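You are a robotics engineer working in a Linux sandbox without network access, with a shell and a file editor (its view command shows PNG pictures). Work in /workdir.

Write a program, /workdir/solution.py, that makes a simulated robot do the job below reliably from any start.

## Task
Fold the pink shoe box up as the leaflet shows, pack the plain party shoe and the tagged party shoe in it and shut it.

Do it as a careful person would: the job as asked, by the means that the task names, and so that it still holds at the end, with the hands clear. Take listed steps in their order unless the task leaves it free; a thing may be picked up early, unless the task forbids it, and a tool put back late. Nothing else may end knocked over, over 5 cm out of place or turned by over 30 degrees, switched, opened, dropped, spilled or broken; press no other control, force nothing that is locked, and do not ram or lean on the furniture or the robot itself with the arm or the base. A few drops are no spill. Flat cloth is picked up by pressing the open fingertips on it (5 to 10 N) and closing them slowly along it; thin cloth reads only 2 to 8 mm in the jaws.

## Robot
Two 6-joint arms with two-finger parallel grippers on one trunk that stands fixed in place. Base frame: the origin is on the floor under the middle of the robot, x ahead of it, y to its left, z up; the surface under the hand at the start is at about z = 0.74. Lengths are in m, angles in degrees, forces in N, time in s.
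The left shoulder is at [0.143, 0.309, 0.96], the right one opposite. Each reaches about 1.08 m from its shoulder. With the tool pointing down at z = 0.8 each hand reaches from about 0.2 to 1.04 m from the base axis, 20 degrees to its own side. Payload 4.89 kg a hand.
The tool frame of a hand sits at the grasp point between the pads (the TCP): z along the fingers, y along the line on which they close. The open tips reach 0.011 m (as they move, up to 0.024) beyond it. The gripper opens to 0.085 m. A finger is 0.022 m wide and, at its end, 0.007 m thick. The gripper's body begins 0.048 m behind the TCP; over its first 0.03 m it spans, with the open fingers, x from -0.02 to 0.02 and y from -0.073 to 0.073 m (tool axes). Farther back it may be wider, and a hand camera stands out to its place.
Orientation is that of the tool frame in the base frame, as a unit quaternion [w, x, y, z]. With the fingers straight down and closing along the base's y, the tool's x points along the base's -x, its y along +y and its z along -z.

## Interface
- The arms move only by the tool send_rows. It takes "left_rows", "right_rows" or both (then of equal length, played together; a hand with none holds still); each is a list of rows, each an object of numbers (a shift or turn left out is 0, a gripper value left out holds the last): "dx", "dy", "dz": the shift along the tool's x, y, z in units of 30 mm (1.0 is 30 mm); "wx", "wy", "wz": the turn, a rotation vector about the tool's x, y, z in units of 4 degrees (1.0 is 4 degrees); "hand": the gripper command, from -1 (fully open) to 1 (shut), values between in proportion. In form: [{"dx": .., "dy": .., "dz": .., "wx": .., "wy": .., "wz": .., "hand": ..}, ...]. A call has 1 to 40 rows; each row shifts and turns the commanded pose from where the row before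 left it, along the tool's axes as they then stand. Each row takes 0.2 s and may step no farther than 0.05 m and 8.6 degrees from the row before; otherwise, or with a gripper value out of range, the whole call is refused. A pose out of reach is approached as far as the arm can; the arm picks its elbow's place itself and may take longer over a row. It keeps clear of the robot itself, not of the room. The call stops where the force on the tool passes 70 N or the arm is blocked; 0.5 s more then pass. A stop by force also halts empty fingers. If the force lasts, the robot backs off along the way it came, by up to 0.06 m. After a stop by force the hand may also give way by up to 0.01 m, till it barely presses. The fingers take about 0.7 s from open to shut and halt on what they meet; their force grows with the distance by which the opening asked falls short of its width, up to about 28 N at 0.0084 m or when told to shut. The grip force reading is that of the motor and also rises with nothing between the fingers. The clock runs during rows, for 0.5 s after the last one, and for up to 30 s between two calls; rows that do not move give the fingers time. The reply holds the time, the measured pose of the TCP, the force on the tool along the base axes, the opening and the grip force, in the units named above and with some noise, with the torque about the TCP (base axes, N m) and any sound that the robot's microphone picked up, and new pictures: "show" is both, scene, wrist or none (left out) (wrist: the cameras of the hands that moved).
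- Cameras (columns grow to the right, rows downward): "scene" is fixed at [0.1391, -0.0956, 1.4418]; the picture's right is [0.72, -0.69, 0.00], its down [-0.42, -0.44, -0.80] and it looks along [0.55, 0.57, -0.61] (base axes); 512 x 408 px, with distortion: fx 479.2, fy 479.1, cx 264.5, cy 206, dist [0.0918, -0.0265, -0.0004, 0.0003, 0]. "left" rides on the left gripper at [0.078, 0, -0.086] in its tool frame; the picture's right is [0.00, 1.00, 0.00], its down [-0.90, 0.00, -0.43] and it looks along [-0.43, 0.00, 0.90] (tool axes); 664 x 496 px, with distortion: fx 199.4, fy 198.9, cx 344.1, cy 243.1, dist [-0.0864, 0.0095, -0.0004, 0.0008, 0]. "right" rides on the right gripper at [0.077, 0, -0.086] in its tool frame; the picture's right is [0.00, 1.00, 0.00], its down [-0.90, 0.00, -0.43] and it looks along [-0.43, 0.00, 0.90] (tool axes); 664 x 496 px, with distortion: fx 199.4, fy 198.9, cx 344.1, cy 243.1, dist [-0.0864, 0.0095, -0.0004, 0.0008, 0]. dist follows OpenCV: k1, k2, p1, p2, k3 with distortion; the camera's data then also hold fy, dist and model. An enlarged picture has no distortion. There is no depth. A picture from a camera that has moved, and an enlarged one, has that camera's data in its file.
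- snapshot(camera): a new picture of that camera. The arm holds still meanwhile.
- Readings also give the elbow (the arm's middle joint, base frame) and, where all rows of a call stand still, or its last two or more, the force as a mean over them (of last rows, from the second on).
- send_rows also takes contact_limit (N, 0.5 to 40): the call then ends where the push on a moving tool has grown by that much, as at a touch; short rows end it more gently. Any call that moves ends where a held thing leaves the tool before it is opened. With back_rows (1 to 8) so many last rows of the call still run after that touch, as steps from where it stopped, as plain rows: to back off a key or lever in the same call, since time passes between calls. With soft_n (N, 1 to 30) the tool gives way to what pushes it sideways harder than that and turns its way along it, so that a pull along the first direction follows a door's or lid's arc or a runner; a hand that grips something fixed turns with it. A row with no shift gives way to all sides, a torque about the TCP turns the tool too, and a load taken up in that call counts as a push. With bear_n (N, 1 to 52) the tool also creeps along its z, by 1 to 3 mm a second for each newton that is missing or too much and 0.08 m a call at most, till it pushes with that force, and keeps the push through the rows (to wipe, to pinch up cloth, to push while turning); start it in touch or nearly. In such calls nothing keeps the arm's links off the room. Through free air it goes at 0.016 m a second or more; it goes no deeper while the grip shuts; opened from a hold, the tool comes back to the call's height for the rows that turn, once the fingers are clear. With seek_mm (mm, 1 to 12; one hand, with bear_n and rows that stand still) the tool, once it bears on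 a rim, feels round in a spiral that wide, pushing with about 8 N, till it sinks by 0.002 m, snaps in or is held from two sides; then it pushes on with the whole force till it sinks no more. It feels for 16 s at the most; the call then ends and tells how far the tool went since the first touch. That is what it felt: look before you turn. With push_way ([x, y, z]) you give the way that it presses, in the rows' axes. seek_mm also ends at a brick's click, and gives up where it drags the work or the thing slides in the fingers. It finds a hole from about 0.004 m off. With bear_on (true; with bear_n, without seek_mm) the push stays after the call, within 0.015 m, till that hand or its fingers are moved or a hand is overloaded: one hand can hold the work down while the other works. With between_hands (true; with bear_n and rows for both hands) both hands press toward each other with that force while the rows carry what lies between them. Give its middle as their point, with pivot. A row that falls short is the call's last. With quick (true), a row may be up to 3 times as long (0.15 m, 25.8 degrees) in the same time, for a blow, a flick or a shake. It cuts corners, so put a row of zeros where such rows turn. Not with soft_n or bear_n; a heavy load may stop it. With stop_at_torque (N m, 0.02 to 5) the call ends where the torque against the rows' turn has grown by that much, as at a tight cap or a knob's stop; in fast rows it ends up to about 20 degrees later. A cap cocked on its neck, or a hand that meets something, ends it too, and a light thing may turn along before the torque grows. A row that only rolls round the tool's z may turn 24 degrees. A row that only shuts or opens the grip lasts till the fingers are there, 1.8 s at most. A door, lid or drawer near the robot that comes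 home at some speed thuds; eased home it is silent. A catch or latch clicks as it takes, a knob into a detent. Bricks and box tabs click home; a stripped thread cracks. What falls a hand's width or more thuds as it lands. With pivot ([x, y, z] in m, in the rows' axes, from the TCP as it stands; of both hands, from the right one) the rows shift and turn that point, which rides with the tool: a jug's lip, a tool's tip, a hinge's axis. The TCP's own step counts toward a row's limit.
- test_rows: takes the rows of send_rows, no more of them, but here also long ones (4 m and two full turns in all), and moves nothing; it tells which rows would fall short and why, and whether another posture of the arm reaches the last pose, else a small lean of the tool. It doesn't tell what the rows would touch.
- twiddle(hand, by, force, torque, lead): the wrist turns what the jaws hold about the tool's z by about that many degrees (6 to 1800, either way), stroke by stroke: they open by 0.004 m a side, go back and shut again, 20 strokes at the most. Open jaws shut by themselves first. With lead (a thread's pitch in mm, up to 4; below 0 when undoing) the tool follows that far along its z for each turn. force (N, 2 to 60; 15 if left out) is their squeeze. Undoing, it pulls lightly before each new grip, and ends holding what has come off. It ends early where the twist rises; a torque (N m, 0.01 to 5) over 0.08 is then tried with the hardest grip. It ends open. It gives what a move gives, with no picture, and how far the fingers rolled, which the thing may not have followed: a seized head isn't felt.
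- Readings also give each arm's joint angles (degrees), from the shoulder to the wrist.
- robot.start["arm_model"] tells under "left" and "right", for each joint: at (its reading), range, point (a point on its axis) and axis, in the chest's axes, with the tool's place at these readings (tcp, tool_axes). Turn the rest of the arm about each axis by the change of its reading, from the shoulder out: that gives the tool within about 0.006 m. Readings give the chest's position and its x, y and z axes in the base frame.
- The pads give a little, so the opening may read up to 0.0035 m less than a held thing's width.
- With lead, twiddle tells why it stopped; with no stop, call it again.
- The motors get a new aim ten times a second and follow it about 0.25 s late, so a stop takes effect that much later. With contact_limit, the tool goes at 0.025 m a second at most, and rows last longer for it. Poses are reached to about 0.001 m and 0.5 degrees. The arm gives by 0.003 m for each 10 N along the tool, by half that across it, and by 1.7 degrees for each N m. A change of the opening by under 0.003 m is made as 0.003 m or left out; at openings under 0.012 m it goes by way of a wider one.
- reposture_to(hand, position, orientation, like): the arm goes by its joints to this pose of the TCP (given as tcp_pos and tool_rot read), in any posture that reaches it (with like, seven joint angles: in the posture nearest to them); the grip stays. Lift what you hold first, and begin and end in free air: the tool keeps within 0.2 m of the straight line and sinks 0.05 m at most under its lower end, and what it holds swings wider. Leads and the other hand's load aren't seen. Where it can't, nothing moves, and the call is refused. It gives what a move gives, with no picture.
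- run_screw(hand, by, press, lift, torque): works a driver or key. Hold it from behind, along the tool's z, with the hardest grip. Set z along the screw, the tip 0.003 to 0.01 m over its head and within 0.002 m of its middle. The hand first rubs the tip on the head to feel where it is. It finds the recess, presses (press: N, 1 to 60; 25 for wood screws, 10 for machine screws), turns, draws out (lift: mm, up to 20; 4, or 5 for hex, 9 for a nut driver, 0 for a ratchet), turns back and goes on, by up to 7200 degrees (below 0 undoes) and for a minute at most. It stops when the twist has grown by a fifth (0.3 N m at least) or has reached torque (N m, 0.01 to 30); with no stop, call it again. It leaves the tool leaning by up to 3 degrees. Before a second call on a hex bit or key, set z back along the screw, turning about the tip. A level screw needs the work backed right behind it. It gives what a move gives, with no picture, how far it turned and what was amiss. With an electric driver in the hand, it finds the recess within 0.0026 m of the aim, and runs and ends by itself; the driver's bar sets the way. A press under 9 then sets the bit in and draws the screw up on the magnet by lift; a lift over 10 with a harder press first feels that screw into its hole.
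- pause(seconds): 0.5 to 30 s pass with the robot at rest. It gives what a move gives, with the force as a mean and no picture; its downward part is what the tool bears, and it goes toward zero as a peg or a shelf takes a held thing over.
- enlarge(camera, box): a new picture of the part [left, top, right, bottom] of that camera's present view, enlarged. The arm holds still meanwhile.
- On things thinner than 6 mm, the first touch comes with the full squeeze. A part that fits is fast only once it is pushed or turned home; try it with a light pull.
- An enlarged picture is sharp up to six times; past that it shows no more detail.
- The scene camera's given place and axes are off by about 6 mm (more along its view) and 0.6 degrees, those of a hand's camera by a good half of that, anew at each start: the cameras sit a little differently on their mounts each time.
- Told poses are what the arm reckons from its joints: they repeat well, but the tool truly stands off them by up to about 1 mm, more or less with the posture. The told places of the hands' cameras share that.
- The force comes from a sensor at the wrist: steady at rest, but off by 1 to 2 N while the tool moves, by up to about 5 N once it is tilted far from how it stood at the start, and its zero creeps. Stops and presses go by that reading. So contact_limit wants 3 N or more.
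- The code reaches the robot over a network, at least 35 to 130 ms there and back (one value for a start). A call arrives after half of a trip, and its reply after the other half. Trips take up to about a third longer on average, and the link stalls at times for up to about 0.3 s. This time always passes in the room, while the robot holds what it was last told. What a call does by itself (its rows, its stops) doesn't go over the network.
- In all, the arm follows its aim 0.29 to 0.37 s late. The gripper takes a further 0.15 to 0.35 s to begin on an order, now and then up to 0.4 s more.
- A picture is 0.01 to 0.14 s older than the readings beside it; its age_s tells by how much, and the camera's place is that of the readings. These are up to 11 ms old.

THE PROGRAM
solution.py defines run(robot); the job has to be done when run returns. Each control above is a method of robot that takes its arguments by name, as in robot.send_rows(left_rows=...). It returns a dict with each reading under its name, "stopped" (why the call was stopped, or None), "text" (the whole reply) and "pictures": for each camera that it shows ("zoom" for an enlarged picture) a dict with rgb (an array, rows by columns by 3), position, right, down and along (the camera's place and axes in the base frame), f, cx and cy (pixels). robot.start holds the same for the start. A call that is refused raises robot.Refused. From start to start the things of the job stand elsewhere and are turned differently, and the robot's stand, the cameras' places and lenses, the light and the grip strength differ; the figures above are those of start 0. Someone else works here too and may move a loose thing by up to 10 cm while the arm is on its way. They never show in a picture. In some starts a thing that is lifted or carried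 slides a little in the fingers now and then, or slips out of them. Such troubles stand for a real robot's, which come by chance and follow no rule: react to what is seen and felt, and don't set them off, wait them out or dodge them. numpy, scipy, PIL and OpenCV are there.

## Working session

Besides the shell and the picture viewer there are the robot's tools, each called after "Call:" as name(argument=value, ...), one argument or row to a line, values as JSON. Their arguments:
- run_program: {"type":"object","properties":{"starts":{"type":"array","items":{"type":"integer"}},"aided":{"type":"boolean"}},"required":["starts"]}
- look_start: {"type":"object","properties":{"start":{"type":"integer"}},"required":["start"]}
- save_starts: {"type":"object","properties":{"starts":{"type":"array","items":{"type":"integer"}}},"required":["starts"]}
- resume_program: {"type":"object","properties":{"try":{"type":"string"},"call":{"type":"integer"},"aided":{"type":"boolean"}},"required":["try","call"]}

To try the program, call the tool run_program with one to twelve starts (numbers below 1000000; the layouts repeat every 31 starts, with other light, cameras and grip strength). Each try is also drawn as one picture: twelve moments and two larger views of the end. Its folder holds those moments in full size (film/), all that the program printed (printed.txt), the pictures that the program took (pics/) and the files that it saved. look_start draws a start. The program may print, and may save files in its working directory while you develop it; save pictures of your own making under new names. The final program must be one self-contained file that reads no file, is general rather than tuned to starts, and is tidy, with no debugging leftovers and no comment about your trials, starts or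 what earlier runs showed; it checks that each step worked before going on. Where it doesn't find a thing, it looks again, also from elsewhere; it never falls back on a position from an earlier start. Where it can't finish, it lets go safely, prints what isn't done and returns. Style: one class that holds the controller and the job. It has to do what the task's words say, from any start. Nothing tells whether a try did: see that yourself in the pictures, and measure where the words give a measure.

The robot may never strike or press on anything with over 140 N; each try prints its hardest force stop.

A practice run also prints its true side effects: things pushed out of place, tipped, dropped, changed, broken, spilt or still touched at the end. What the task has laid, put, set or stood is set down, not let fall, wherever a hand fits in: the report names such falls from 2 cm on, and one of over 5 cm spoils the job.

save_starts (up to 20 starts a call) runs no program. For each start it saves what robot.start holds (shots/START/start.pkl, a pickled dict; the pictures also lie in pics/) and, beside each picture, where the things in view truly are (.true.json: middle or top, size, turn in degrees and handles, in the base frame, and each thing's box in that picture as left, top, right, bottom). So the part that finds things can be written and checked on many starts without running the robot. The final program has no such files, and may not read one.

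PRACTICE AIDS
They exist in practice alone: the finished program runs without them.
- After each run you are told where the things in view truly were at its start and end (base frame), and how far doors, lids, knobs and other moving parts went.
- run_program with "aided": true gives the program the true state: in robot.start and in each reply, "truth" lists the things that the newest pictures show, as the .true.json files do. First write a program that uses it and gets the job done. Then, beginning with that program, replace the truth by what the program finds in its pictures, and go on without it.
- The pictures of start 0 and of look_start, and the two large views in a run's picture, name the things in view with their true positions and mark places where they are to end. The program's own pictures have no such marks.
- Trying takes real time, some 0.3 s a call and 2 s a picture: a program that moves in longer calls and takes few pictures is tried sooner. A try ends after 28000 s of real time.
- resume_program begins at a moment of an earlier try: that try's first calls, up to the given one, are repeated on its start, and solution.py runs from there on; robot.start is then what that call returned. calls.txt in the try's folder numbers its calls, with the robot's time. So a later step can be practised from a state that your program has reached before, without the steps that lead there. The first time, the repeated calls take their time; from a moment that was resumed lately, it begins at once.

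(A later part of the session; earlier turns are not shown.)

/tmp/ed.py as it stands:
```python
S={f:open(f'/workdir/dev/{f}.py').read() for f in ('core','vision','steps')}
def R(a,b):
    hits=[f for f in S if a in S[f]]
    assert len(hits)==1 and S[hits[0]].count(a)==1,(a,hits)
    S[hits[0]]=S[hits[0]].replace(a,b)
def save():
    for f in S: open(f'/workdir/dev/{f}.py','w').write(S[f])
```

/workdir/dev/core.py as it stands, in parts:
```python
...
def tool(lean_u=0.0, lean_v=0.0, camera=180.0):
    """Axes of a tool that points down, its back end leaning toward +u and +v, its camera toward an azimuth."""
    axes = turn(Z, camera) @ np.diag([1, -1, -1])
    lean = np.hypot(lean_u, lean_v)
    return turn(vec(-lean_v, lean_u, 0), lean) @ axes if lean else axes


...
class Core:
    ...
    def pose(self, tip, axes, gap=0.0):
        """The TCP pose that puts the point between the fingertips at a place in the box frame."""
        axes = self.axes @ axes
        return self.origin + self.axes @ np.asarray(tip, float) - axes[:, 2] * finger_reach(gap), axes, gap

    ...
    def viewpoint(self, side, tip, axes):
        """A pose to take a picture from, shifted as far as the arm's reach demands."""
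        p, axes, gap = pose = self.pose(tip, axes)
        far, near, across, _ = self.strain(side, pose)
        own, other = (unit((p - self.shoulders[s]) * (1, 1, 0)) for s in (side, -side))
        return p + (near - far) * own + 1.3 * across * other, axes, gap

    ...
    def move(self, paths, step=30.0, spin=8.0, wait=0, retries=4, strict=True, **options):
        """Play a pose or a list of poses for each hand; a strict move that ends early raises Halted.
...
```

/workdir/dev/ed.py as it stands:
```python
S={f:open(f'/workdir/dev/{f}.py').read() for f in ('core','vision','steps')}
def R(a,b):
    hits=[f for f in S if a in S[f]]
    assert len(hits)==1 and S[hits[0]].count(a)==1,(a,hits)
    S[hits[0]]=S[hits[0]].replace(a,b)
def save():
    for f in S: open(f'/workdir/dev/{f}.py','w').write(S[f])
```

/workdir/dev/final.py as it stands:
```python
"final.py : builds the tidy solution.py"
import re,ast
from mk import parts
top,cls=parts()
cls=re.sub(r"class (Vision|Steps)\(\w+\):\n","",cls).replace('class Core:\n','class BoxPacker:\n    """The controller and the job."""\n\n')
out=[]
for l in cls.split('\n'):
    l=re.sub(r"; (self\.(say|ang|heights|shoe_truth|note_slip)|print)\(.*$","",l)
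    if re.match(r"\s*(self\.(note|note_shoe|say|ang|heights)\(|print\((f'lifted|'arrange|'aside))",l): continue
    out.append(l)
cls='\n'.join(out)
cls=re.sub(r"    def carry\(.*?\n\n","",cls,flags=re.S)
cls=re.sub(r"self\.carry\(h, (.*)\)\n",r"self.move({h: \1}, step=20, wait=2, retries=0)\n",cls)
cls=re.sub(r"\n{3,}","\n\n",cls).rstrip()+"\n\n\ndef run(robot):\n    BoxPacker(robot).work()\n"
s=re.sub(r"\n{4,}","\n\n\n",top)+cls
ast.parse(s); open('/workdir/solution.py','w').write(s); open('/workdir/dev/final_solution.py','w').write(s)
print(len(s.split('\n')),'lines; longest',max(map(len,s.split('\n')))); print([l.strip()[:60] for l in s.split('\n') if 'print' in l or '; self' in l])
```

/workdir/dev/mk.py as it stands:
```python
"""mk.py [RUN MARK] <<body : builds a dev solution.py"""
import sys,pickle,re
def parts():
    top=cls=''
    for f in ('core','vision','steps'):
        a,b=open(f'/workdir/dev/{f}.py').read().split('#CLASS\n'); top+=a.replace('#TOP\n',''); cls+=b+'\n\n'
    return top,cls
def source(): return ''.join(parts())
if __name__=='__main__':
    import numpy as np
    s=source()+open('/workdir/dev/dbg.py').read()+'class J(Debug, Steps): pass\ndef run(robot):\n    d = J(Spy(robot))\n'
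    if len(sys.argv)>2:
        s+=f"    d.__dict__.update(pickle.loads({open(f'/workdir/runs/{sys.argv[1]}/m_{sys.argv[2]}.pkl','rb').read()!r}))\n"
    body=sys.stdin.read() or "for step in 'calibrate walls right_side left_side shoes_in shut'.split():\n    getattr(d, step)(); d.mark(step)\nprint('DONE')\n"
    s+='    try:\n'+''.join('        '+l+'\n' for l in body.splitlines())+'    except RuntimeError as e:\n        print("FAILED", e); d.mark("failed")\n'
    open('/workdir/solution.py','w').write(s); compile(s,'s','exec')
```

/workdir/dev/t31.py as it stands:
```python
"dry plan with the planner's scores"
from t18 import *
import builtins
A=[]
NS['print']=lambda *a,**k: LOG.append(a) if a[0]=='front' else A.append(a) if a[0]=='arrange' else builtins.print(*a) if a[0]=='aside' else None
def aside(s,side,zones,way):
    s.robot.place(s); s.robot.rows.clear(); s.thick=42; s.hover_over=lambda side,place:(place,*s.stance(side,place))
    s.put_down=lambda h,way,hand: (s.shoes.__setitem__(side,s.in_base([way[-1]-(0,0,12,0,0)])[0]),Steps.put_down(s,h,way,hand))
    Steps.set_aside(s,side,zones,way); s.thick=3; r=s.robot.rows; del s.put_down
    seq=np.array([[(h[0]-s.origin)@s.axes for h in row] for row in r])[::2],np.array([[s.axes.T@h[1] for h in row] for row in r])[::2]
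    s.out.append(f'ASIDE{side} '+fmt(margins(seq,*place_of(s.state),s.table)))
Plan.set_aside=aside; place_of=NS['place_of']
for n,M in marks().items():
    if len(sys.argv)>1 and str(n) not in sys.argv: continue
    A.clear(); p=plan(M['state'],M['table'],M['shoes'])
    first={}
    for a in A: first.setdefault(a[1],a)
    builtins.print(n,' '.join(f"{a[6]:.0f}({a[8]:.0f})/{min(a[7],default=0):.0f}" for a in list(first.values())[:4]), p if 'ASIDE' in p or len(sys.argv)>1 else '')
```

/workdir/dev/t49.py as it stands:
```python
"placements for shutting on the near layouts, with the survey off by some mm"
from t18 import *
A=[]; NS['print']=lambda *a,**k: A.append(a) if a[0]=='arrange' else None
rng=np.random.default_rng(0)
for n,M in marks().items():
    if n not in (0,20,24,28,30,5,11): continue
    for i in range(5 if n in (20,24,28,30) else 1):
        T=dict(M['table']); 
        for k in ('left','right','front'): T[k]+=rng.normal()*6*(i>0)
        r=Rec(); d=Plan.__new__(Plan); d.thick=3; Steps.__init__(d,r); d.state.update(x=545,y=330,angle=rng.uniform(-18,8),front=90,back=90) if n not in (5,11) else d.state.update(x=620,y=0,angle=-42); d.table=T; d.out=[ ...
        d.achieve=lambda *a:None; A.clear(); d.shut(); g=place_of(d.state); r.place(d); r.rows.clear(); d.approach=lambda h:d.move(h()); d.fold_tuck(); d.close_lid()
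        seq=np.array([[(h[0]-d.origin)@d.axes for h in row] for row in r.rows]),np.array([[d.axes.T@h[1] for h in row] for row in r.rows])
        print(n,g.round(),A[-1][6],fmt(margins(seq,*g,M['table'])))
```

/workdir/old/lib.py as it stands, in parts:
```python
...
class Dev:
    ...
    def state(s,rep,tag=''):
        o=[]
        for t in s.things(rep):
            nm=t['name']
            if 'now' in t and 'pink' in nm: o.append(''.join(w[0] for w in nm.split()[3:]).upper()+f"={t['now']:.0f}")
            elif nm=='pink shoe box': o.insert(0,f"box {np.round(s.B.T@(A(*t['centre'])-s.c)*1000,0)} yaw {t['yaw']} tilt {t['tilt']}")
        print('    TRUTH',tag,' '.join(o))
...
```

```bash
cd /workdir/dev; cat > /tmp/e.py <<'EOF'
from ed import *
R("self.move({'left': self.pose((-150, 120, 190), tool(-50, 8, 150))}, wait=2)","self.move({'left': self.viewpoint(1, (-150, 120, 190), tool(-50, 8, 150))}, wait=2)")
R("(1, (-160, 120, 190), -50, 8)","(1, (-145, 105, 190), -50, 8)")
R("2 * max(state['angle'] - 25, 0) ** 2","max(state['angle'] - 27, 0) ** 2")
save()
EOF
PYTHONPATH=.:$PYTHONPATH python3 /tmp/e.py; python3 t49.py
```

```text
0 [641. 249. -22.] -41.3 nearL=35 farR=29 bench=32 arms=47 links=30
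5 [584. -15. -22.] -0.1 nearL=30 nearR=32 arms=47
11 [584. -15. -22.] -0.1 nearL=30 wall=41 nearR=32 arms=47
20 [563. 201. -32.] -157.9 nearL=-1 bench=32 arms=16 links=-29
20 [542. 198.  29.] -66.3 nearL=25 farR=20 bench=-3 arms=40 links=41
20 [563. 207. -32.] -170.1 nearL=-1 bench=32 arms=13 links=-32
20 [539. 204.  29.] -74.3 nearL=24 farR=17 bench=1 arms=40 links=41
20 [542. 198.  29.] -65.0 nearL=25 farR=20 bench=-2 arms=40 links=41
24 [539. 201.  29.] -68.0 nearL=24 farR=20 bench=-10 arms=40 links=41
24 [536. 201.  29.] -70.8 nearL=24 farR=22 bench=-8 arms=41 links=42
24 [530. 207.  30.] -80.1 nearL=24 farR=20 bench=-6 arms=40 links=41
24 [539. 204.  29.] -73.5 nearL=24 farR=18 bench=-9 arms=41 links=42
24 [536. 210.  30.] -83.8 nearL=23 farR=14 bench=-7 arms=40 links=41
28 [557. 144. -37.] -77.5 nearL=12 bench=32 arms=38 links=-7
28 [551. 153.  24.] -43.0 nearL=28 j6R=25 bench=18 arms=42
28 [545. 144.  23.] -42.3 nearL=27 j6R=24 bench=16 arms=43 links=47
28 [551. 147.  23.] -42.1 nearL=28 j6R=24 bench=16 arms=43 links=50
28 [563. 153. -35.] -79.6 nearL=11 bench=32 arms=40 links=-5
30 [545. 153.  25.] -44.1 nearL=28 j6R=25 bench=13 arms=42 links=47
30 [539. 147.  24.] -43.1 nearL=27 j6R=24 bench=16 arms=43 links=45
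30 [545. 168.  27.] -46.0 nearL=28 farR=42 bench=16 arms=40 links=43
30 [536. 147.  24.] -43.5 nearL=28 j6R=25 bench=17 arms=42 links=42
30 [539. 162.  26.] -45.6 nearL=28 bench=17 arms=41 links=47
```

```bash
cd /workdir/dev; for f in core vision steps; do cp $f.py ${f}_v20.py; done; python3 final.py; python3 -m pyflakes ../solution.py 2>&1 | head; cp ../solution.py solution_v20.py; python3 t31.py 3 9 17 21 25 | cut -c1-420
```

```text
1404 lines; longest 120
["print('The box is folded, packed and shut.')", 'print(f\'Stopped: {error}. Not done: {", ".join(name for _, n']
python3.13: No module named pyflakes
3 -0(0)/39 -1(0)/37 -0(0)/93 -0(0)/80 fr(615,0,-71;160) | ba(630,6,-45;166) | ri(651,-12,-42;194) bench=5| le(591,-21,-22;158) | lshoe15/0 rm117 mv37/-20 | rshoe15/0 rm80 mv0/0 | sh(585,-15,-22;150) 
9 -10(0)/37 -8(0)/39 -11(0)/117 -11(0)/38 fr(675,-140,-59;152) | ba(675,-92,-45;118) | ri(681,-86,-43;118) | le(645,-122,-21;118) wall=-1| lshoe45/0 rm37 mv25/-22 farL=19| rshoe15/0 rm117 mv0/0 | sh(663,-104,-22;118) 
17 -0(0)/51 -0(0)/71 -0(0)/132 -0(0)/39 fr(711,9,-51;172) | ba(639,9,-44;121) | ri(639,9,-44;121) | le(606,-24,-22;121) | lshoe45/0 rm47 mv42/-19 | rshoe15/0 rm36 mv13/2 | sh(600,-27,-22;119) 
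21 -10(0)/42 -7(0)/51 -12(0)/138 -12(0)/57 fr(683,-166,-38;176) | ba(686,-82,-45;119) | ri(686,-82,-45;119) | le(638,-130,-22;119) | lshoe45/0 rm57 mv21/-20 | rshoe15/0 rm121 mv34/0 | sh(671,-97,-22;119) 
25 -0(0)/52 -0(0)/38 -0(0)/123 -0(0)/70 fr(640,15,-33;168) | ba(631,9,-44;166) | ri(643,9,-45;174) | le(589,-21,-22;158) | lshoe15/0 rm70 mv37/-20 wall=-4| rshoe15/0 rm156 mv0/0 | sh(586,-12,-22;149) 
```

Call:
run_program(
  starts=[427,428,429,430,431,432,433,434,451,454,455,456],
)

```text
start 427: the program ran to its end; ended at 828 s after 353 calls; force stops 0; side effects: none; picture: runs/122_start427/film.png
truly, at the start (base frame, m): pink shoe box middle [0.374, 0.472, 0.741], turned -79.0 degrees; plain party shoe middle [0.635, 0.69, 0.76], turned -22.0 degrees; pink shoe box inside top [0.378, 0.473, 0.743], turned -79.0 degrees; tagged party shoe middle [0.616, 0.164, 0.76], turned -41.0 degrees; pink shoe box back wall middle [0.473, 0.492, 0.741], turned to -0.0 degrees (shut 90.0, open 0.0); pink shoe box left outer wall middle [0.346, 0.61, 0.741], turned to 0.0 degrees (shut 90.0, open 0.0); pink shoe box left back ear middle [0.445, 0.625, 0.741], turned to 0.0 degrees (shut 90.0, open 0.0); pink shoe box left wall top middle [0.34, 0.644, 0.741], turned to 0.0 degrees (shut 90.0, open 0.0); pink shoe box front wall middle [0.276, 0.453, 0.741], turned to 0.0 degrees (shut 90.0, open 0.0); pink shoe box left front ear middle [0.25, 0.586, 0.741], turned to -0.0 degrees (shut 90.0, open 0.0); pink shoe box left inner wall middle [0.333, 0.677, 0.741], turned to 0.0 degrees (shut 90.0, open 0.0); pink shoe box lid middle [0.57, 0.512, 0.741], turned to -0.0 degrees (shut 90.0, open 0.0); pink shoe box left lid wing middle [0.548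, 0.63, 0.741], turned to 0.0 degrees (shut 90.0, open 0.0); pink shoe box right outer wall middle [0.402, 0.335, 0.741], turned to 0.0 degrees (shut 90.0, open 0.0); pink shoe box right back ear middle [0.498, 0.358, 0.741], turned to 0.0 degrees (shut 90.0, open 0.0); pink shoe box right front ear middle [0.303, 0.319, 0.741], turned to -0.0 degrees (shut 90.0, open 0.0)
truly, at the end (base frame, m): pink shoe box right wall top middle [0.525, 0.093, 0.805], turned to 87.8 degrees (shut 90.0, open 0.0); pink shoe box left wall top middle [0.641, 0.269, 0.805], turned to 84.4 degrees (shut 90.0, open 0.0); pink shoe box right lid wing middle [0.528, 0.1, 0.779], turned to 88.2 degrees (shut 90.0, open 0.0); pink shoe box left lid wing middle [0.636, 0.263, 0.779], turned to 87.9 degrees (shut 90.0, open 0.0); pink shoe box right outer wall middle [0.523, 0.091, 0.773], turned to 89.6 degrees (shut 90.0, open 0.0); pink shoe box right inner wall middle [0.526, 0.096, 0.774], turned to 92.3 degrees (shut 90.0, open 0.0); pink shoe box left outer wall middle [0.643, 0.271, 0.773], turned to 89.6 degrees (shut 90.0, open 0.0); pink shoe box left inner wall middle [0.639, 0.266, 0.774], turned to 96.0 degrees (shut 90.0, open 0.0); leaflet middle [0.834, 0.366, 0.873], turned -93.0 degrees; pink shoe box lid middle [0.583, 0.181, 0.802], turned to 90.5 degrees (shut 90.0, open 0.0); leather sole middle [0.625, -0.105, 0.782], turned 180.0 degrees; pink shoe box front wall middle [0.525, 0.219, 0.773], turned to 89.2 degrees (shut 90.0, open 0.0); pink shoe box tuck flap middle [0.527, 0.218, 0.772], turned to 89.1 degrees (shut 90.0, open 0.0); pink shoe box back wall middle [0.64, 0.143, 0.773], turned to 91.1 degrees (shut 90.0, open 0.0); steel shank middle [0.665, -0.027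, 0.779], turned 180.0 degrees; sole rest middle [0.625, -0.08, 0.77], turned -180.0 degrees
truly, parts that move: pink shoe box back wall turns from 90 (shut) to 0 (open) degrees: -0 at the start, -0.2 to 155.5 on the way, 91.1 at the end; pink shoe box left outer wall turns from 90 (shut) to 0 (open) degrees: 0 at the start, 0 to 90.5 on the way, 89.6 at the end; pink shoe box left back ear turns from 90 (shut) to 0 (open) degrees: 0 at the start, -56.4 to 156.3 on the way, 89.6 at the end; pink shoe box left wall top turns from 90 (shut) to 0 (open) degrees: 0 at the start, -0.8 to 89.4 on the way, 84.4 at the end; pink shoe box front wall turns from 90 (shut) to 0 (open) degrees: 0 at the start, 0 to 145.8 on the way, 89.2 at the end; pink shoe box left front ear turns from 90 (shut) to 0 (open) degrees: -0 at the start, -19.4 to 159.6 on the way, 89.6 at the end; pink shoe box left inner wall turns from 90 (shut) to 0 (open) degrees: 0 at the start, 0 to 132.1 on the way, 96 at the end; pink shoe box lid turns from 90 (shut) to 0 (open) degrees: -0 at the start, -1.1 to 90.5 on the way, 90.5 at the end
The box is folded, packed and shut.

start 428: the program ran to its end; ended at 742 s after 329 calls; force stops 0; side effects: none; picture: runs/122_start428/film.png
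truly, at the start (base frame, m): pink shoe box middle [0.64, 0.016, 0.741], turned -122.0 degrees; plain party shoe middle [0.904, 0.117, 0.76], turned -75.0 degrees; pink shoe box inside top [0.643, 0.013, 0.743], turned -122.0 degrees; tagged party shoe middle [0.595, -0.338, 0.76], turned -53.0 degrees; leaflet middle [0.942, -0.327, 0.873], turned -135.0 degrees; pink shoe box right lid wing middle [0.745, -0.194, 0.741], turned to 0.0 degrees (shut 90.0, open 0.0); pink shoe box right back ear middle [0.651, -0.153, 0.741], turned to 0.0 degrees (shut 90.0, open 0.0); pink shoe box left front ear middle [0.629, 0.184, 0.741], turned to -0.0 degrees (shut 90.0, open 0.0); pink shoe box front wall middle [0.555, 0.069, 0.741], turned to 0.0 degrees (shut 90.0, open 0.0); steel shank middle [0.486, -0.524, 0.779], turned 135.0 degrees; pink shoe box right inner wall middle [0.528, -0.161, 0.741], turned to 0.0 degrees (shut 90.0, open 0.0); pink shoe box tuck flap middle [0.889, -0.142, 0.741], turned to -0.0 degrees (shut 90.0, open 0.0); pink shoe box left outer wall middle [0.715, 0.134, 0.741], turned to 0.0 degrees (shut 90.0, open 0.0); pink shoe box lid middle [0.808, -0.091, 0.741], turned to -0.0 degrees (shut 90.0, open 0.0); pink shoe box right wall top middle [0.546, -0.132, 0.741], turned to 0.0 degrees (shut 90.0, open 0.0); pink shoe box left wall top middle [0.733, 0.163, 0.741], turned to 0.0 degrees (shut 90.0, open 0.0)
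truly, at the end (base frame, m): pink shoe box right wall top middle [0.563, -0.119, 0.805], turned to 82.1 degrees (shut 90.0, open 0.0); pink shoe box left wall top middle [0.647, 0.074, 0.805], turned to 89.7 degrees (shut 90.0, open 0.0); pink shoe box right lid wing middle [0.565, -0.112, 0.779], turned to 89.0 degrees (shut 90.0, open 0.0); pink shoe box left lid wing middle [0.643, 0.068, 0.779], turned to 87.9 degrees (shut 90.0, open 0.0); pink shoe box right outer wall middle [0.562, -0.122, 0.773], turned to 89.6 degrees (shut 90.0, open 0.0); pink shoe box right inner wall middle [0.565, -0.116, 0.774], turned to 97.2 degrees (shut 90.0, open 0.0); pink shoe box left outer wall middle [0.648, 0.077, 0.773], turned to 89.6 degrees (shut 90.0, open 0.0); pink shoe box left inner wall middle [0.645, 0.071, 0.773], turned to 90.7 degrees (shut 90.0, open 0.0); pink shoe box lid middle [0.605, -0.023, 0.802], turned to 90.7 degrees (shut 90.0, open 0.0); pink shoe box front wall middle [0.541, 0.005, 0.773], turned to 89.2 degrees (shut 90.0, open 0.0); pink shoe box tuck flap middle [0.544, 0.004, 0.772], turned to 88.9 degrees (shut 90.0, open 0.0); steel shank middle [0.486, -0.524, 0.779], turned 135.0 degrees
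truly, parts that move: pink shoe box right lid wing turns from 90 (shut) to 0 (open) degrees: 0 at the start, 0 to 95.5 on the way, 89 at the end; pink shoe box right back ear turns from 90 (shut) to 0 (open) degrees: 0 at the start, -61.4 to 152.7 on the way, 89.6 at the end; pink shoe box left front ear turns from 90 (shut) to 0 (open) degrees: -0 at the start, -53 to 160.5 on the way, 89.6 at the end; pink shoe box front wall turns from 90 (shut) to 0 (open) degrees: 0 at the start, 0 to 153.3 on the way, 89.2 at the end; pink shoe box right inner wall turns from 90 (shut) to 0 (open) degrees: 0 at the start, 0 to 124 on the way, 97.2 at the end; pink shoe box tuck flap turns from 90 (shut) to 0 (open) degrees: -0 at the start, -1.4 to 116.9 on the way, 88.9 at the end; pink shoe box left outer wall turns from 90 (shut) to 0 (open) degrees: 0 at the start, -0.1 to 90.5 on the way, 89.6 at the end; pink shoe box lid turns from 90 (shut) to 0 (open) degrees: -0 at the start, -4.1 to 90.7 on the way, 90.7 at the end
The box is folded, packed and shut.

start 429: the program ran to its end; ended at 802 s after 354 calls; force stops 0; side effects: none; picture: runs/122_start429/film.png
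truly, at the start (base frame, m): pink shoe box middle [0.691, 0.025, 0.741], turned -169.0 degrees; plain party shoe middle [0.985, 0.082, 0.76], turned -78.0 degrees; pink shoe box inside top [0.692, 0.021, 0.743], turned -169.0 degrees; tagged party shoe middle [0.621, -0.328, 0.76], turned -58.0 degrees; pink shoe box front wall middle [0.673, 0.124, 0.741], turned to 0.0 degrees (shut 90.0, open 0.0); pink shoe box right front ear middle [0.539, 0.098, 0.741], turned to -0.0 degrees (shut 90.0, open 0.0); pink shoe box right outer wall middle [0.554, -0.001, 0.741], turned to 0.0 degrees (shut 90.0, open 0.0); pink shoe box right lid wing middle [0.61, -0.195, 0.741], turned to 0.0 degrees (shut 90.0, open 0.0); pink shoe box right wall top middle [0.52, -0.007, 0.741], turned to 0.0 degrees (shut 90.0, open 0.0); pink shoe box left front ear middle [0.807, 0.148, 0.741], turned to -0.0 degrees (shut 90.0, open 0.0); pink shoe box right inner wall middle [0.486, -0.013, 0.741], turned to 0.0 degrees (shut 90.0, open 0.0); pink shoe box right back ear middle [0.576, -0.097, 0.741], turned to 0.0 degrees (shut 90.0, open 0.0); leather sole middle [0.473, -0.552, 0.782], turned 135.0 degrees; steel shank middle [0.557, -0.524, 0.779], turned 135.0 degrees; pink shoe box left outer wall middle [0.829, 0.051, 0.741], turned to 0.0 degrees (shut 90.0, open 0.0); sole rest middle [0.491, -0.534, 0.77], turned 135.0 degrees
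truly, at the end (base frame, m): pink shoe box right wall top middle [0.58, -0.123, 0.805], turned to 85.3 degrees (shut 90.0, open 0.0); pink shoe box left wall top middle [0.661, 0.072, 0.805], turned to 86.7 degrees (shut 90.0, open 0.0); pink shoe box right lid wing middle [0.582, -0.115, 0.779], turned to 88.7 degrees (shut 90.0, open 0.0); pink shoe box left lid wing middle [0.657, 0.065, 0.779], turned to 88.0 degrees (shut 90.0, open 0.0); pink shoe box right outer wall middle [0.579, -0.126, 0.773], turned to 89.6 degrees (shut 90.0, open 0.0); pink shoe box right inner wall middle [0.582, -0.119, 0.774], turned to 94.3 degrees (shut 90.0, open 0.0); pink shoe box left outer wall middle [0.662, 0.075, 0.773], turned to 89.6 degrees (shut 90.0, open 0.0); pink shoe box left inner wall middle [0.66, 0.069, 0.774], turned to 93.6 degrees (shut 90.0, open 0.0); pink shoe box lid middle [0.621, -0.026, 0.803], turned to 90.1 degrees (shut 90.0, open 0.0); pink shoe box tuck flap middle [0.559, 0.0, 0.773], turned to 89.5 degrees (shut 90.0, open 0.0); pink shoe box front wall middle [0.556, 0.001, 0.773], turned to 89.2 degrees (shut 90.0, open 0.0); pink shoe box back wall middle [0.684, -0.052, 0.773], turned to 91.1 degrees (shut 90.0, open 0.0); steel shank middle [0.557, -0.524, 0.779], turned 135.0 degrees
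truly, parts that move: pink shoe box front wall turns from 90 (shut) to 0 (open) degrees: 0 at the start, 0 to 153 on the way, 89.2 at the end; pink shoe box right front ear turns from 90 (shut) to 0 (open) degrees: -0 at the start, -52 to 158.7 on the way, 89.6 at the end; pink shoe box right outer wall turns from 90 (shut) to 0 (open) degrees: 0 at the start, 0 to 91.1 on the way, 89.6 at the end; pink shoe box right lid wing turns from 90 (shut) to 0 (open) degrees: 0 at the start, -0.1 to 94 on the way, 88.7 at the end; pink shoe box right wall top turns from 90 (shut) to 0 (open) degrees: 0 at the start, 0 to 89.5 on the way, 85.3 at the end; pink shoe box left front ear turns from 90 (shut) to 0 (open) degrees: -0 at the start, -52 to 159.5 on the way, 89.6 at the end; pink shoe box right inner wall turns from 90 (shut) to 0 (open) degrees: 0 at the start, 0 to 125.1 on the way, 94.3 at the end; pink shoe box right back ear turns from 90 (shut) to 0 (open) degrees: 0 at the start, -61.5 to 154.4 on the way, 89.6 at the end
The box is folded, packed and shut.

start 430: the program ran to its end; ended at 778 s after 327 calls; force stops 0; side effects: none; picture: runs/122_start430/film.png
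truly, at the start (base frame, m): pink shoe box middle [0.696, 0.103, 0.741], turned -147.0 degrees; plain party shoe middle [0.988, 0.101, 0.76], turned -72.0 degrees; pink shoe box inside top [0.698, 0.099, 0.743], turned -147.0 degrees; tagged party shoe middle [0.662, -0.256, 0.76], turned -12.0 degrees; pink shoe box front wall middle [0.642, 0.187, 0.741], turned to 0.0 degrees (shut 90.0, open 0.0); pink shoe box left front ear middle [0.757, 0.26, 0.741], turned to -0.0 degrees (shut 90.0, open 0.0); steel shank middle [0.557, -0.453, 0.779], turned 135.0 degrees; pink shoe box right lid wing middle [0.703, -0.132, 0.741], turned to 0.0 degrees (shut 90.0, open 0.0); pink shoe box left outer wall middle [0.814, 0.178, 0.741], turned to 0.0 degrees (shut 90.0, open 0.0); pink shoe box right front ear middle [0.528, 0.113, 0.741], turned to -0.0 degrees (shut 90.0, open 0.0); pink shoe box right back ear middle [0.635, -0.054, 0.741], turned to 0.0 degrees (shut 90.0, open 0.0); pink shoe box left wall top middle [0.843, 0.197, 0.741], turned to 0.0 degrees (shut 90.0, open 0.0); leather sole middle [0.474, -0.481, 0.782], turned 135.0 degrees; pink shoe box left inner wall middle [0.872, 0.216, 0.741], turned to 0.0 degrees (shut 90.0, open 0.0); sole rest middle [0.491, -0.463, 0.77], turned 135.0 degrees; pink shoe box right inner wall middle [0.52, -0.01, 0.741], turned to 0.0 degrees (shut 90.0, open 0.0)
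truly, at the end (base frame, m): pink shoe box right wall top middle [0.565, -0.123, 0.805], turned to 86.7 degrees (shut 90.0, open 0.0); pink shoe box left wall top middle [0.645, 0.072, 0.805], turned to 86.9 degrees (shut 90.0, open 0.0); pink shoe box right lid wing middle [0.567, -0.115, 0.779], turned to 88.4 degrees (shut 90.0, open 0.0); pink shoe box left lid wing middle [0.641, 0.065, 0.779], turned to 87.9 degrees (shut 90.0, open 0.0); pink shoe box right outer wall middle [0.563, -0.126, 0.773], turned to 89.6 degrees (shut 90.0, open 0.0); pink shoe box right inner wall middle [0.566, -0.119, 0.774], turned to 93.2 degrees (shut 90.0, open 0.0); pink shoe box left outer wall middle [0.646, 0.075, 0.773], turned to 89.6 degrees (shut 90.0, open 0.0); pink shoe box left inner wall middle [0.644, 0.069, 0.774], turned to 93.5 degrees (shut 90.0, open 0.0); pink shoe box lid middle [0.605, -0.026, 0.803], turned to 90.0 degrees (shut 90.0, open 0.0); pink shoe box tuck flap middle [0.543, 0.0, 0.774], turned to 89.7 degrees (shut 90.0, open 0.0); pink shoe box front wall middle [0.541, 0.001, 0.773], turned to 89.2 degrees (shut 90.0, open 0.0); pink shoe box back wall middle [0.668, -0.051, 0.773], turned to 91.2 degrees (shut 90.0, open 0.0); steel shank middle [0.557, -0.453, 0.779], turned 135.0 degrees; leather sole middle [0.474, -0.481, 0.782], turned 135.0 degrees; sole rest middle [0.491, -0.463, 0.77], turned 135.0 degrees
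truly, parts that move: pink shoe box front wall turns from 90 (shut) to 0 (open) degrees: 0 at the start, 0 to 150.9 on the way, 89.2 at the end; pink shoe box left front ear turns from 90 (shut) to 0 (open) degrees: -0 at the start, -44.4 to 159.4 on the way, 89.6 at the end; pink shoe box right lid wing turns from 90 (shut) to 0 (open) degrees: 0 at the start, -0.3 to 94.4 on the way, 88.4 at the end; pink shoe box left outer wall turns from 90 (shut) to 0 (open) degrees: 0 at the start, 0 to 90.6 on the way, 89.6 at the end; pink shoe box right front ear turns from 90 (shut) to 0 (open) degrees: -0 at the start, -44.4 to 156.4 on the way, 89.6 at the end; pink shoe box right back ear turns from 90 (shut) to 0 (open) degrees: 0 at the start, -61.6 to 154.7 on the way, 89.6 at the end; pink shoe box left wall top turns from 90 (shut) to 0 (open) degrees: 0 at the start, -0.8 to 91.6 on the way, 86.9 at the end; pink shoe box left inner wall turns from 90 (shut) to 0 (open) degrees: 0 at the start, 0 to 132.5 on the way, 93.5 at the end
The box is folded, packed and shut.

start 431: the program ran to its end; ended at 177 s after 99 calls; force stops 0; side effects: none; picture: runs/122_start431/film.png
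truly, at the start (base frame, m): pink shoe box middle [0.398, 0.392, 0.741], turned -93.0 degrees; plain party shoe middle [0.572, 0.662, 0.76], turned 1.0 degrees; pink shoe box inside top [0.402, 0.392, 0.743], turned -93.0 degrees; tagged party shoe middle [0.589, 0.097, 0.76], turned 9.0 degrees; pink shoe box left outer wall middle [0.406, 0.532, 0.741], turned to 0.0 degrees (shut 90.0, open 0.0); pink shoe box left wall top middle [0.408, 0.567, 0.741], turned to 0.0 degrees (shut 90.0, open 0.0); pink shoe box left back ear middle [0.505, 0.522, 0.741], turned to 0.0 degrees (shut 90.0, open 0.0); pink shoe box back wall middle [0.499, 0.386, 0.741], turned to -0.0 degrees (shut 90.0, open 0.0); pink shoe box left front ear middle [0.307, 0.534, 0.741], turned to -0.0 degrees (shut 90.0, open 0.0); pink shoe box front wall middle [0.298, 0.398, 0.741], turned to 0.0 degrees (shut 90.0, open 0.0); pink shoe box left inner wall middle [0.41, 0.601, 0.741], turned to 0.0 degrees (shut 90.0, open 0.0); pink shoe box right inner wall middle [0.386, 0.183, 0.741], turned to 0.0 degrees (shut 90.0, open 0.0); pink shoe box right wall top middle [0.388, 0.217, 0.741], turned to 0.0 degrees (shut 90.0, open 0.0); pink shoe box right back ear middle [0.489, 0.25, 0.741], turned to 0.0 degrees (shut 90.0, open 0.0); pink shoe box left lid wing middle [0.606, 0.501, 0.741], turned to 0.0 degrees (shut 90.0, open 0.0); pink shoe box lid middle [0.597, 0.38, 0.741], turned to -0.0 degrees (shut 90.0, open 0.0)
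truly, at the end (base frame, m): pink shoe box middle [0.418, 0.38, 0.742], turned -117.0 degrees; plain party shoe middle [0.572, 0.662, 0.76], turned 1.0 degrees; pink shoe box inside top [0.421, 0.378, 0.743], turned -117.0 degrees; tagged party shoe middle [0.589, 0.097, 0.76], turned 9.0 degrees; pink shoe box left front ear middle [0.407, 0.538, 0.77], turned to -7.5 degrees (shut 90.0, open 0.0); pink shoe box left wall top middle [0.497, 0.536, 0.742], turned to 0.6 degrees (shut 90.0, open 0.0); pink shoe box right wall top middle [0.338, 0.224, 0.742], turned to -0.7 degrees (shut 90.0, open 0.0); pink shoe box left outer wall middle [0.481, 0.505, 0.742], turned to 0.0 degrees (shut 90.0, open 0.0); pink shoe box left inner wall middle [0.513, 0.566, 0.742], turned to 0.8 degrees (shut 90.0, open 0.0); pink shoe box right back ear middle [0.444, 0.214, 0.742], turned to 0.1 degrees (shut 90.0, open 0.0); pink shoe box right inner wall middle [0.323, 0.194, 0.742], turned to -0.7 degrees (shut 90.0, open 0.0); pink shoe box right outer wall middle [0.354, 0.255, 0.742], turned to 0.7 degrees (shut 90.0, open 0.0); pink shoe box right front ear middle [0.282, 0.297, 0.769], turned to -12.4 degrees (shut 90.0, open 0.0); pink shoe box front wall middle [0.349, 0.415, 0.772], turned to 74.9 degrees (shut 90.0, open 0.0); pink shoe box left back ear middle [0.568, 0.456, 0.742], turned to 0.5 degrees (shut 90.0, open 0.0); pink shoe box right lid wing middle [0.542, 0.181, 0.742], turned to 0.3 degrees (shut 90.0, open 0.0)
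truly, parts that move: pink shoe box left outer wall turns from 90 (shut) to 0 (open) degrees: 0 at the start, 0 to 5 on the way, 0 at the end; pink shoe box left wall top turns from 90 (shut) to 0 (open) degrees: 0 at the start, 0 to 2.3 on the way, 0.6 at the end; pink shoe box left back ear turns from 90 (shut) to 0 (open) degrees: 0 at the start, 0 to 0.5 on the way, 0.5 at the end; pink shoe box back wall turns from 90 (shut) to 0 (open) degrees: -0 at the start, -0.1 to 0.8 on the way, -0 at the end; pink shoe box left front ear turns from 90 (shut) to 0 (open) degrees: -0 at the start, -18.9 to -0 on the way, -7.5 at the end; pink shoe box front wall turns from 90 (shut) to 0 (open) degrees: 0 at the start, 0 to 146 on the way, 74.9 at the end; pink shoe box left inner wall turns from 90 (shut) to 0 (open) degrees: 0 at the start, 0 to 1.9 on the way, 0.8 at the end; pink shoe box right inner wall turns from 90 (shut) to 0 (open) degrees: 0 at the start, -0.7 to 0 on the way, -0.7 at the end
Stopped: the back wall does not stand. Not done: the front and back walls, the right wall, the left wall, packing the shoes, shutting the lid.

start 432: the program ran to its end; ended at 786 s after 344 calls; force stops 0; side effects: none; picture: runs/122_start432/film.png
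truly, at the start (base frame, m): pink shoe box middle [0.727, -0.081, 0.741], turned -125.0 degrees; plain party shoe middle [0.982, 0.027, 0.76], turned -74.0 degrees; pink shoe box inside top [0.73, -0.083, 0.743], turned -125.0 degrees; tagged party shoe middle [0.55, -0.35, 0.76], turned -29.0 degrees; steel shank middle [0.557, -0.595, 0.779], turned 135.0 degrees; pink shoe box left front ear middle [0.725, 0.088, 0.741], turned to -0.0 degrees (shut 90.0, open 0.0); leather sole middle [0.473, -0.623, 0.782], turned 135.0 degrees; sole rest middle [0.491, -0.605, 0.77], turned 135.0 degrees; pink shoe box front wall middle [0.645, -0.023, 0.741], turned to 0.0 degrees (shut 90.0, open 0.0); pink shoe box left wall top middle [0.828, 0.062, 0.741], turned to 0.0 degrees (shut 90.0, open 0.0); pink shoe box left outer wall middle [0.808, 0.033, 0.741], turned to 0.0 degrees (shut 90.0, open 0.0); pink shoe box left inner wall middle [0.848, 0.09, 0.741], turned to 0.0 degrees (shut 90.0, open 0.0); pink shoe box right inner wall middle [0.606, -0.251, 0.741], turned to 0.0 degrees (shut 90.0, open 0.0); pink shoe box right back ear middle [0.729, -0.249, 0.741], turned to 0.0 degrees (shut 90.0, open 0.0); pink shoe box right wall top middle [0.626, -0.223, 0.741], turned to 0.0 degrees (shut 90.0, open 0.0); pink shoe box right lid wing middle [0.821, -0.296, 0.741], turned to 0.0 degrees (shut 90.0, open 0.0)
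truly, at the end (base frame, m): pink shoe box right wall top middle [0.614, -0.165, 0.805], turned to 89.0 degrees (shut 90.0, open 0.0); pink shoe box left wall top middle [0.696, 0.029, 0.805], turned to 86.3 degrees (shut 90.0, open 0.0); pink shoe box right lid wing middle [0.616, -0.158, 0.779], turned to 87.9 degrees (shut 90.0, open 0.0); pink shoe box right outer wall middle [0.613, -0.168, 0.773], turned to 89.6 degrees (shut 90.0, open 0.0); pink shoe box left lid wing middle [0.692, 0.022, 0.779], turned to 87.9 degrees (shut 90.0, open 0.0); pink shoe box right inner wall middle [0.616, -0.162, 0.774], turned to 91.4 degrees (shut 90.0, open 0.0); pink shoe box left outer wall middle [0.697, 0.032, 0.773], turned to 89.6 degrees (shut 90.0, open 0.0); pink shoe box left inner wall middle [0.695, 0.026, 0.774], turned to 94.1 degrees (shut 90.0, open 0.0); pink shoe box lid middle [0.655, -0.068, 0.803], turned to 90.4 degrees (shut 90.0, open 0.0); pink shoe box tuck flap middle [0.594, -0.043, 0.773], turned to 89.2 degrees (shut 90.0, open 0.0); pink shoe box front wall middle [0.591, -0.041, 0.773], turned to 89.2 degrees (shut 90.0, open 0.0)
truly, parts that move: pink shoe box left front ear turns from 90 (shut) to 0 (open) degrees: -0 at the start, -37.4 to 161.1 on the way, 89.6 at the end; pink shoe box front wall turns from 90 (shut) to 0 (open) degrees: 0 at the start, 0 to 149.2 on the way, 89.2 at the end; pink shoe box left wall top turns from 90 (shut) to 0 (open) degrees: 0 at the start, -0.7 to 91.4 on the way, 86.3 at the end; pink shoe box left outer wall turns from 90 (shut) to 0 (open) degrees: 0 at the start, -0.1 to 90.6 on the way, 89.6 at the end; pink shoe box left inner wall turns from 90 (shut) to 0 (open) degrees: 0 at the start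, 0 to 132.7 on the way, 94.1 at the end; pink shoe box right inner wall turns from 90 (shut) to 0 (open) degrees: 0 at the start, 0 to 125.2 on the way, 91.4 at the end; pink shoe box right back ear turns from 90 (shut) to 0 (open) degrees: 0 at the start, -63.1 to 154.4 on the way, 89.6 at the end; pink shoe box right wall top turns from 90 (shut) to 0 (open) degrees: 0 at the start, 0 to 93.8 on the way, 89 at the end
The box is folded, packed and shut.

start 433: the program ran to its end; ended at 850 s after 390 calls; force stops 1, the hardest at 70 N; side effects: none; picture: runs/122_start433/film.png
truly, at the start (base frame, m): pink shoe box middle [0.356, 0.371, 0.741], turned -72.0 degrees; plain party shoe middle [0.579, 0.602, 0.76], turned -15.0 degrees; pink shoe box inside top [0.36, 0.373, 0.743], turned -72.0 degrees; tagged party shoe middle [0.536, 0.09, 0.76], turned 16.0 degrees; pink shoe box back wall middle [0.451, 0.403, 0.741], turned to -0.0 degrees (shut 90.0, open 0.0); pink shoe box left back ear middle [0.407, 0.532, 0.741], turned to 0.0 degrees (shut 90.0, open 0.0); steel shank middle [0.665, -0.077, 0.779], turned 180.0 degrees; pink shoe box left outer wall middle [0.311, 0.504, 0.741], turned to 0.0 degrees (shut 90.0, open 0.0); pink shoe box lid middle [0.545, 0.435, 0.741], turned to 0.0 degrees (shut 90.0, open 0.0); leather sole middle [0.625, -0.155, 0.782], turned 180.0 degrees; pink shoe box left lid wing middle [0.509, 0.55, 0.741], turned to 0.0 degrees (shut 90.0, open 0.0); pink shoe box left wall top middle [0.3, 0.537, 0.741], turned to 0.0 degrees (shut 90.0, open 0.0); sole rest middle [0.625, -0.13, 0.77], turned -180.0 degrees; pink shoe box left inner wall middle [0.289, 0.57, 0.741], turned to 0.0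 degrees (shut 90.0, open 0.0); pink shoe box right back ear middle [0.493, 0.274, 0.741], turned to 0.0 degrees (shut 90.0, open 0.0); pink shoe box front wall middle [0.261, 0.34, 0.741], turned to 0.0 degrees (shut 90.0, open 0.0)
truly, at the end (base frame, m): tagged party shoe middle [0.534, 0.146, 0.763], turned 111.0 degrees; pink shoe box right wall top middle [0.611, 0.065, 0.805], turned to 86.5 degrees (shut 90.0, open 0.0); pink shoe box left wall top middle [0.524, 0.256, 0.805], turned to 84.0 degrees (shut 90.0, open 0.0); pink shoe box right lid wing middle [0.607, 0.071, 0.78], turned to 88.8 degrees (shut 90.0, open 0.0); pink shoe box left lid wing middle [0.526, 0.249, 0.78], turned to 88.2 degrees (shut 90.0, open 0.0); pink shoe box right outer wall middle [0.613, 0.062, 0.773], turned to 89.6 degrees (shut 90.0, open 0.0); pink shoe box left front ear middle [0.489, 0.24, 0.772], turned to 89.6 degrees (shut 90.0, open 0.0); pink shoe box right inner wall middle [0.61, 0.068, 0.774], turned to 93.1 degrees (shut 90.0, open 0.0); pink shoe box left outer wall middle [0.522, 0.259, 0.773], turned to 89.6 degrees (shut 90.0, open 0.0); pink shoe box left inner wall middle [0.525, 0.253, 0.774], turned to 96.1 degrees (shut 90.0, open 0.0); steel shank middle [0.665, -0.077, 0.779], turned 180.0 degrees; pink shoe box lid middle [0.568, 0.16, 0.803], turned to 89.8 degrees (shut 90.0, open 0.0); leather sole middle [0.625, -0.155, 0.782], turned 180.0 degrees; pink shoe box tuck flap middle [0.507, 0.133, 0.774], turned to 89.8 degrees (shut 90.0, open 0.0); pink shoe box front wall middle [0.504, 0.132, 0.773], turned to 89.2 degrees (shut 90.0, open 0.0); sole rest middle [0.625, -0.13, 0.77], turned -180.0 degrees
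truly, parts that move: pink shoe box back wall turns from 90 (shut) to 0 (open) degrees: -0 at the start, -0.1 to 155.1 on the way, 91.2 at the end; pink shoe box left back ear turns from 90 (shut) to 0 (open) degrees: 0 at the start, -55.2 to 158.4 on the way, 89.6 at the end; pink shoe box left outer wall turns from 90 (shut) to 0 (open) degrees: 0 at the start, 0 to 90.6 on the way, 89.6 at the end; pink shoe box lid turns from 90 (shut) to 0 (open) degrees: 0 at the start, -0.7 to 89.8 on the way, 89.8 at the end; pink shoe box left lid wing turns from 90 (shut) to 0 (open) degrees: 0 at the start, -0.1 to 94.4 on the way, 88.2 at the end; pink shoe box left wall top turns from 90 (shut) to 0 (open) degrees: 0 at the start, -0.7 to 88.7 on the way, 84 at the end; pink shoe box left inner wall turns from 90 (shut) to 0 (open) degrees: 0 at the start, 0 to 131.7 on the way, 96.1 at the end; pink shoe box right back ear turns from 90 (shut) to 0 (open) degrees: 0 at the start, -55.2 to 153.8 on the way, 89.6 at the end
The box is folded, packed and shut.

start 434: the program ran to its end; ended at 895 s after 392 calls; force stops 1, the hardest at 70 N; side effects: none; picture: runs/122_start434/film.png
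truly, at the start (base frame, m): pink shoe box middle [0.549, 0.478, 0.741], turned -88.0 degrees; plain party shoe middle [0.742, 0.73, 0.76], turned 25.0 degrees; pink shoe box inside top [0.553, 0.478, 0.743], turned -88.0 degrees; tagged party shoe middle [0.647, 0.184, 0.76], turned 17.0 degrees; pink shoe box left outer wall middle [0.543, 0.618, 0.741], turned to 0.0 degrees (shut 90.0, open 0.0); pink shoe box left wall top middle [0.542, 0.652, 0.741], turned to 0.0 degrees (shut 90.0, open 0.0); pink shoe box left back ear middle [0.643, 0.617, 0.741], turned to 0.0 degrees (shut 90.0, open 0.0); pink shoe box left front ear middle [0.444, 0.61, 0.741], turned to -0.0 degrees (shut 90.0, open 0.0); pink shoe box left inner wall middle [0.541, 0.687, 0.741], turned to 0.0 degrees (shut 90.0, open 0.0); pink shoe box back wall middle [0.649, 0.482, 0.741], turned to -0.0 degrees (shut 90.0, open 0.0); pink shoe box front wall middle [0.448, 0.474, 0.741], turned to 0.0 degrees (shut 90.0, open 0.0); pink shoe box left lid wing middle [0.745, 0.606, 0.741], turned to 0.0 degrees (shut 90.0, open 0.0); pink shoe box lid middle [0.748, 0.485, 0.741], turned to -0.0 degrees (shut 90.0, open 0.0); pink shoe box right outer wall middle [0.554, 0.338, 0.741], turned to 0.0 degrees (shut 90.0, open 0.0); pink shoe box right inner wall middle [0.557, 0.269, 0.741], turned to 0.0 degrees (shut 90.0, open 0.0); pink shoe box right back ear middle [0.653, 0.346, 0.741], turned to 0.0 degrees (shut 90.0, open 0.0)
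truly, at the end (base frame, m): pink shoe box right wall top middle [0.625, 0.142, 0.805], turned to 84.8 degrees (shut 90.0, open 0.0); pink shoe box left wall top middle [0.706, 0.336, 0.805], turned to 85.5 degrees (shut 90.0, open 0.0); pink shoe box right lid wing middle [0.628, 0.149, 0.779], turned to 88.8 degrees (shut 90.0, open 0.0); pink shoe box left lid wing middle [0.703, 0.33, 0.779], turned to 87.9 degrees (shut 90.0, open 0.0); pink shoe box right outer wall middle [0.624, 0.139, 0.773], turned to 89.6 degrees (shut 90.0, open 0.0); pink shoe box right inner wall middle [0.627, 0.145, 0.774], turned to 94.8 degrees (shut 90.0, open 0.0); pink shoe box left outer wall middle [0.707, 0.339, 0.773], turned to 89.6 degrees (shut 90.0, open 0.0); pink shoe box left inner wall middle [0.705, 0.333, 0.774], turned to 94.9 degrees (shut 90.0, open 0.0); pink shoe box lid middle [0.666, 0.239, 0.803], turned to 90.6 degrees (shut 90.0, open 0.0); pink shoe box front wall middle [0.602, 0.266, 0.773], turned to 89.3 degrees (shut 90.0, open 0.0); pink shoe box tuck flap middle [0.604, 0.264, 0.772], turned to 89.0 degrees (shut 90.0, open 0.0); pink shoe box back wall middle [0.729, 0.213, 0.773], turned to 91.1 degrees (shut 90.0, open 0.0); leather sole middle [0.775, -0.055, 0.782], turned 180.0 degrees; steel shank middle [0.815, 0.023, 0.779], turned 180.0 degrees; sole rest middle [0.775, -0.03, 0.77], turned -180.0 degrees; unsoled court shoe middle [0.775, -0.179, 0.83], turned -179.0 degrees
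truly, parts that move: pink shoe box left outer wall turns from 90 (shut) to 0 (open) degrees: 0 at the start, 0 to 90.5 on the way, 89.6 at the end; pink shoe box left wall top turns from 90 (shut) to 0 (open) degrees: 0 at the start, -0.8 to 90.5 on the way, 85.5 at the end; pink shoe box left back ear turns from 90 (shut) to 0 (open) degrees: 0 at the start, -62.9 to 157.1 on the way, 89.6 at the end; pink shoe box left front ear turns from 90 (shut) to 0 (open) degrees: -0 at the start, -32.6 to 160.9 on the way, 89.6 at the end; pink shoe box left inner wall turns from 90 (shut) to 0 (open) degrees: 0 at the start, 0 to 132.5 on the way, 94.9 at the end; pink shoe box back wall turns from 90 (shut) to 0 (open) degrees: -0 at the start, -0.2 to 157.4 on the way, 91.1 at the end; pink shoe box front wall turns from 90 (shut) to 0 (open) degrees: 0 at the start, 0 to 148 on the way, 89.3 at the end; pink shoe box left lid wing turns from 90 (shut) to 0 (open) degrees: 0 at the start, 0 to 94.5 on the way, 87.9 at the end
Stopped: the lid is not shut. Not done: shutting the lid.

start 451: the program ran to its end; ended at 756 s after 328 calls; force stops 0; side effects: none; picture: runs/122_start451/film.png
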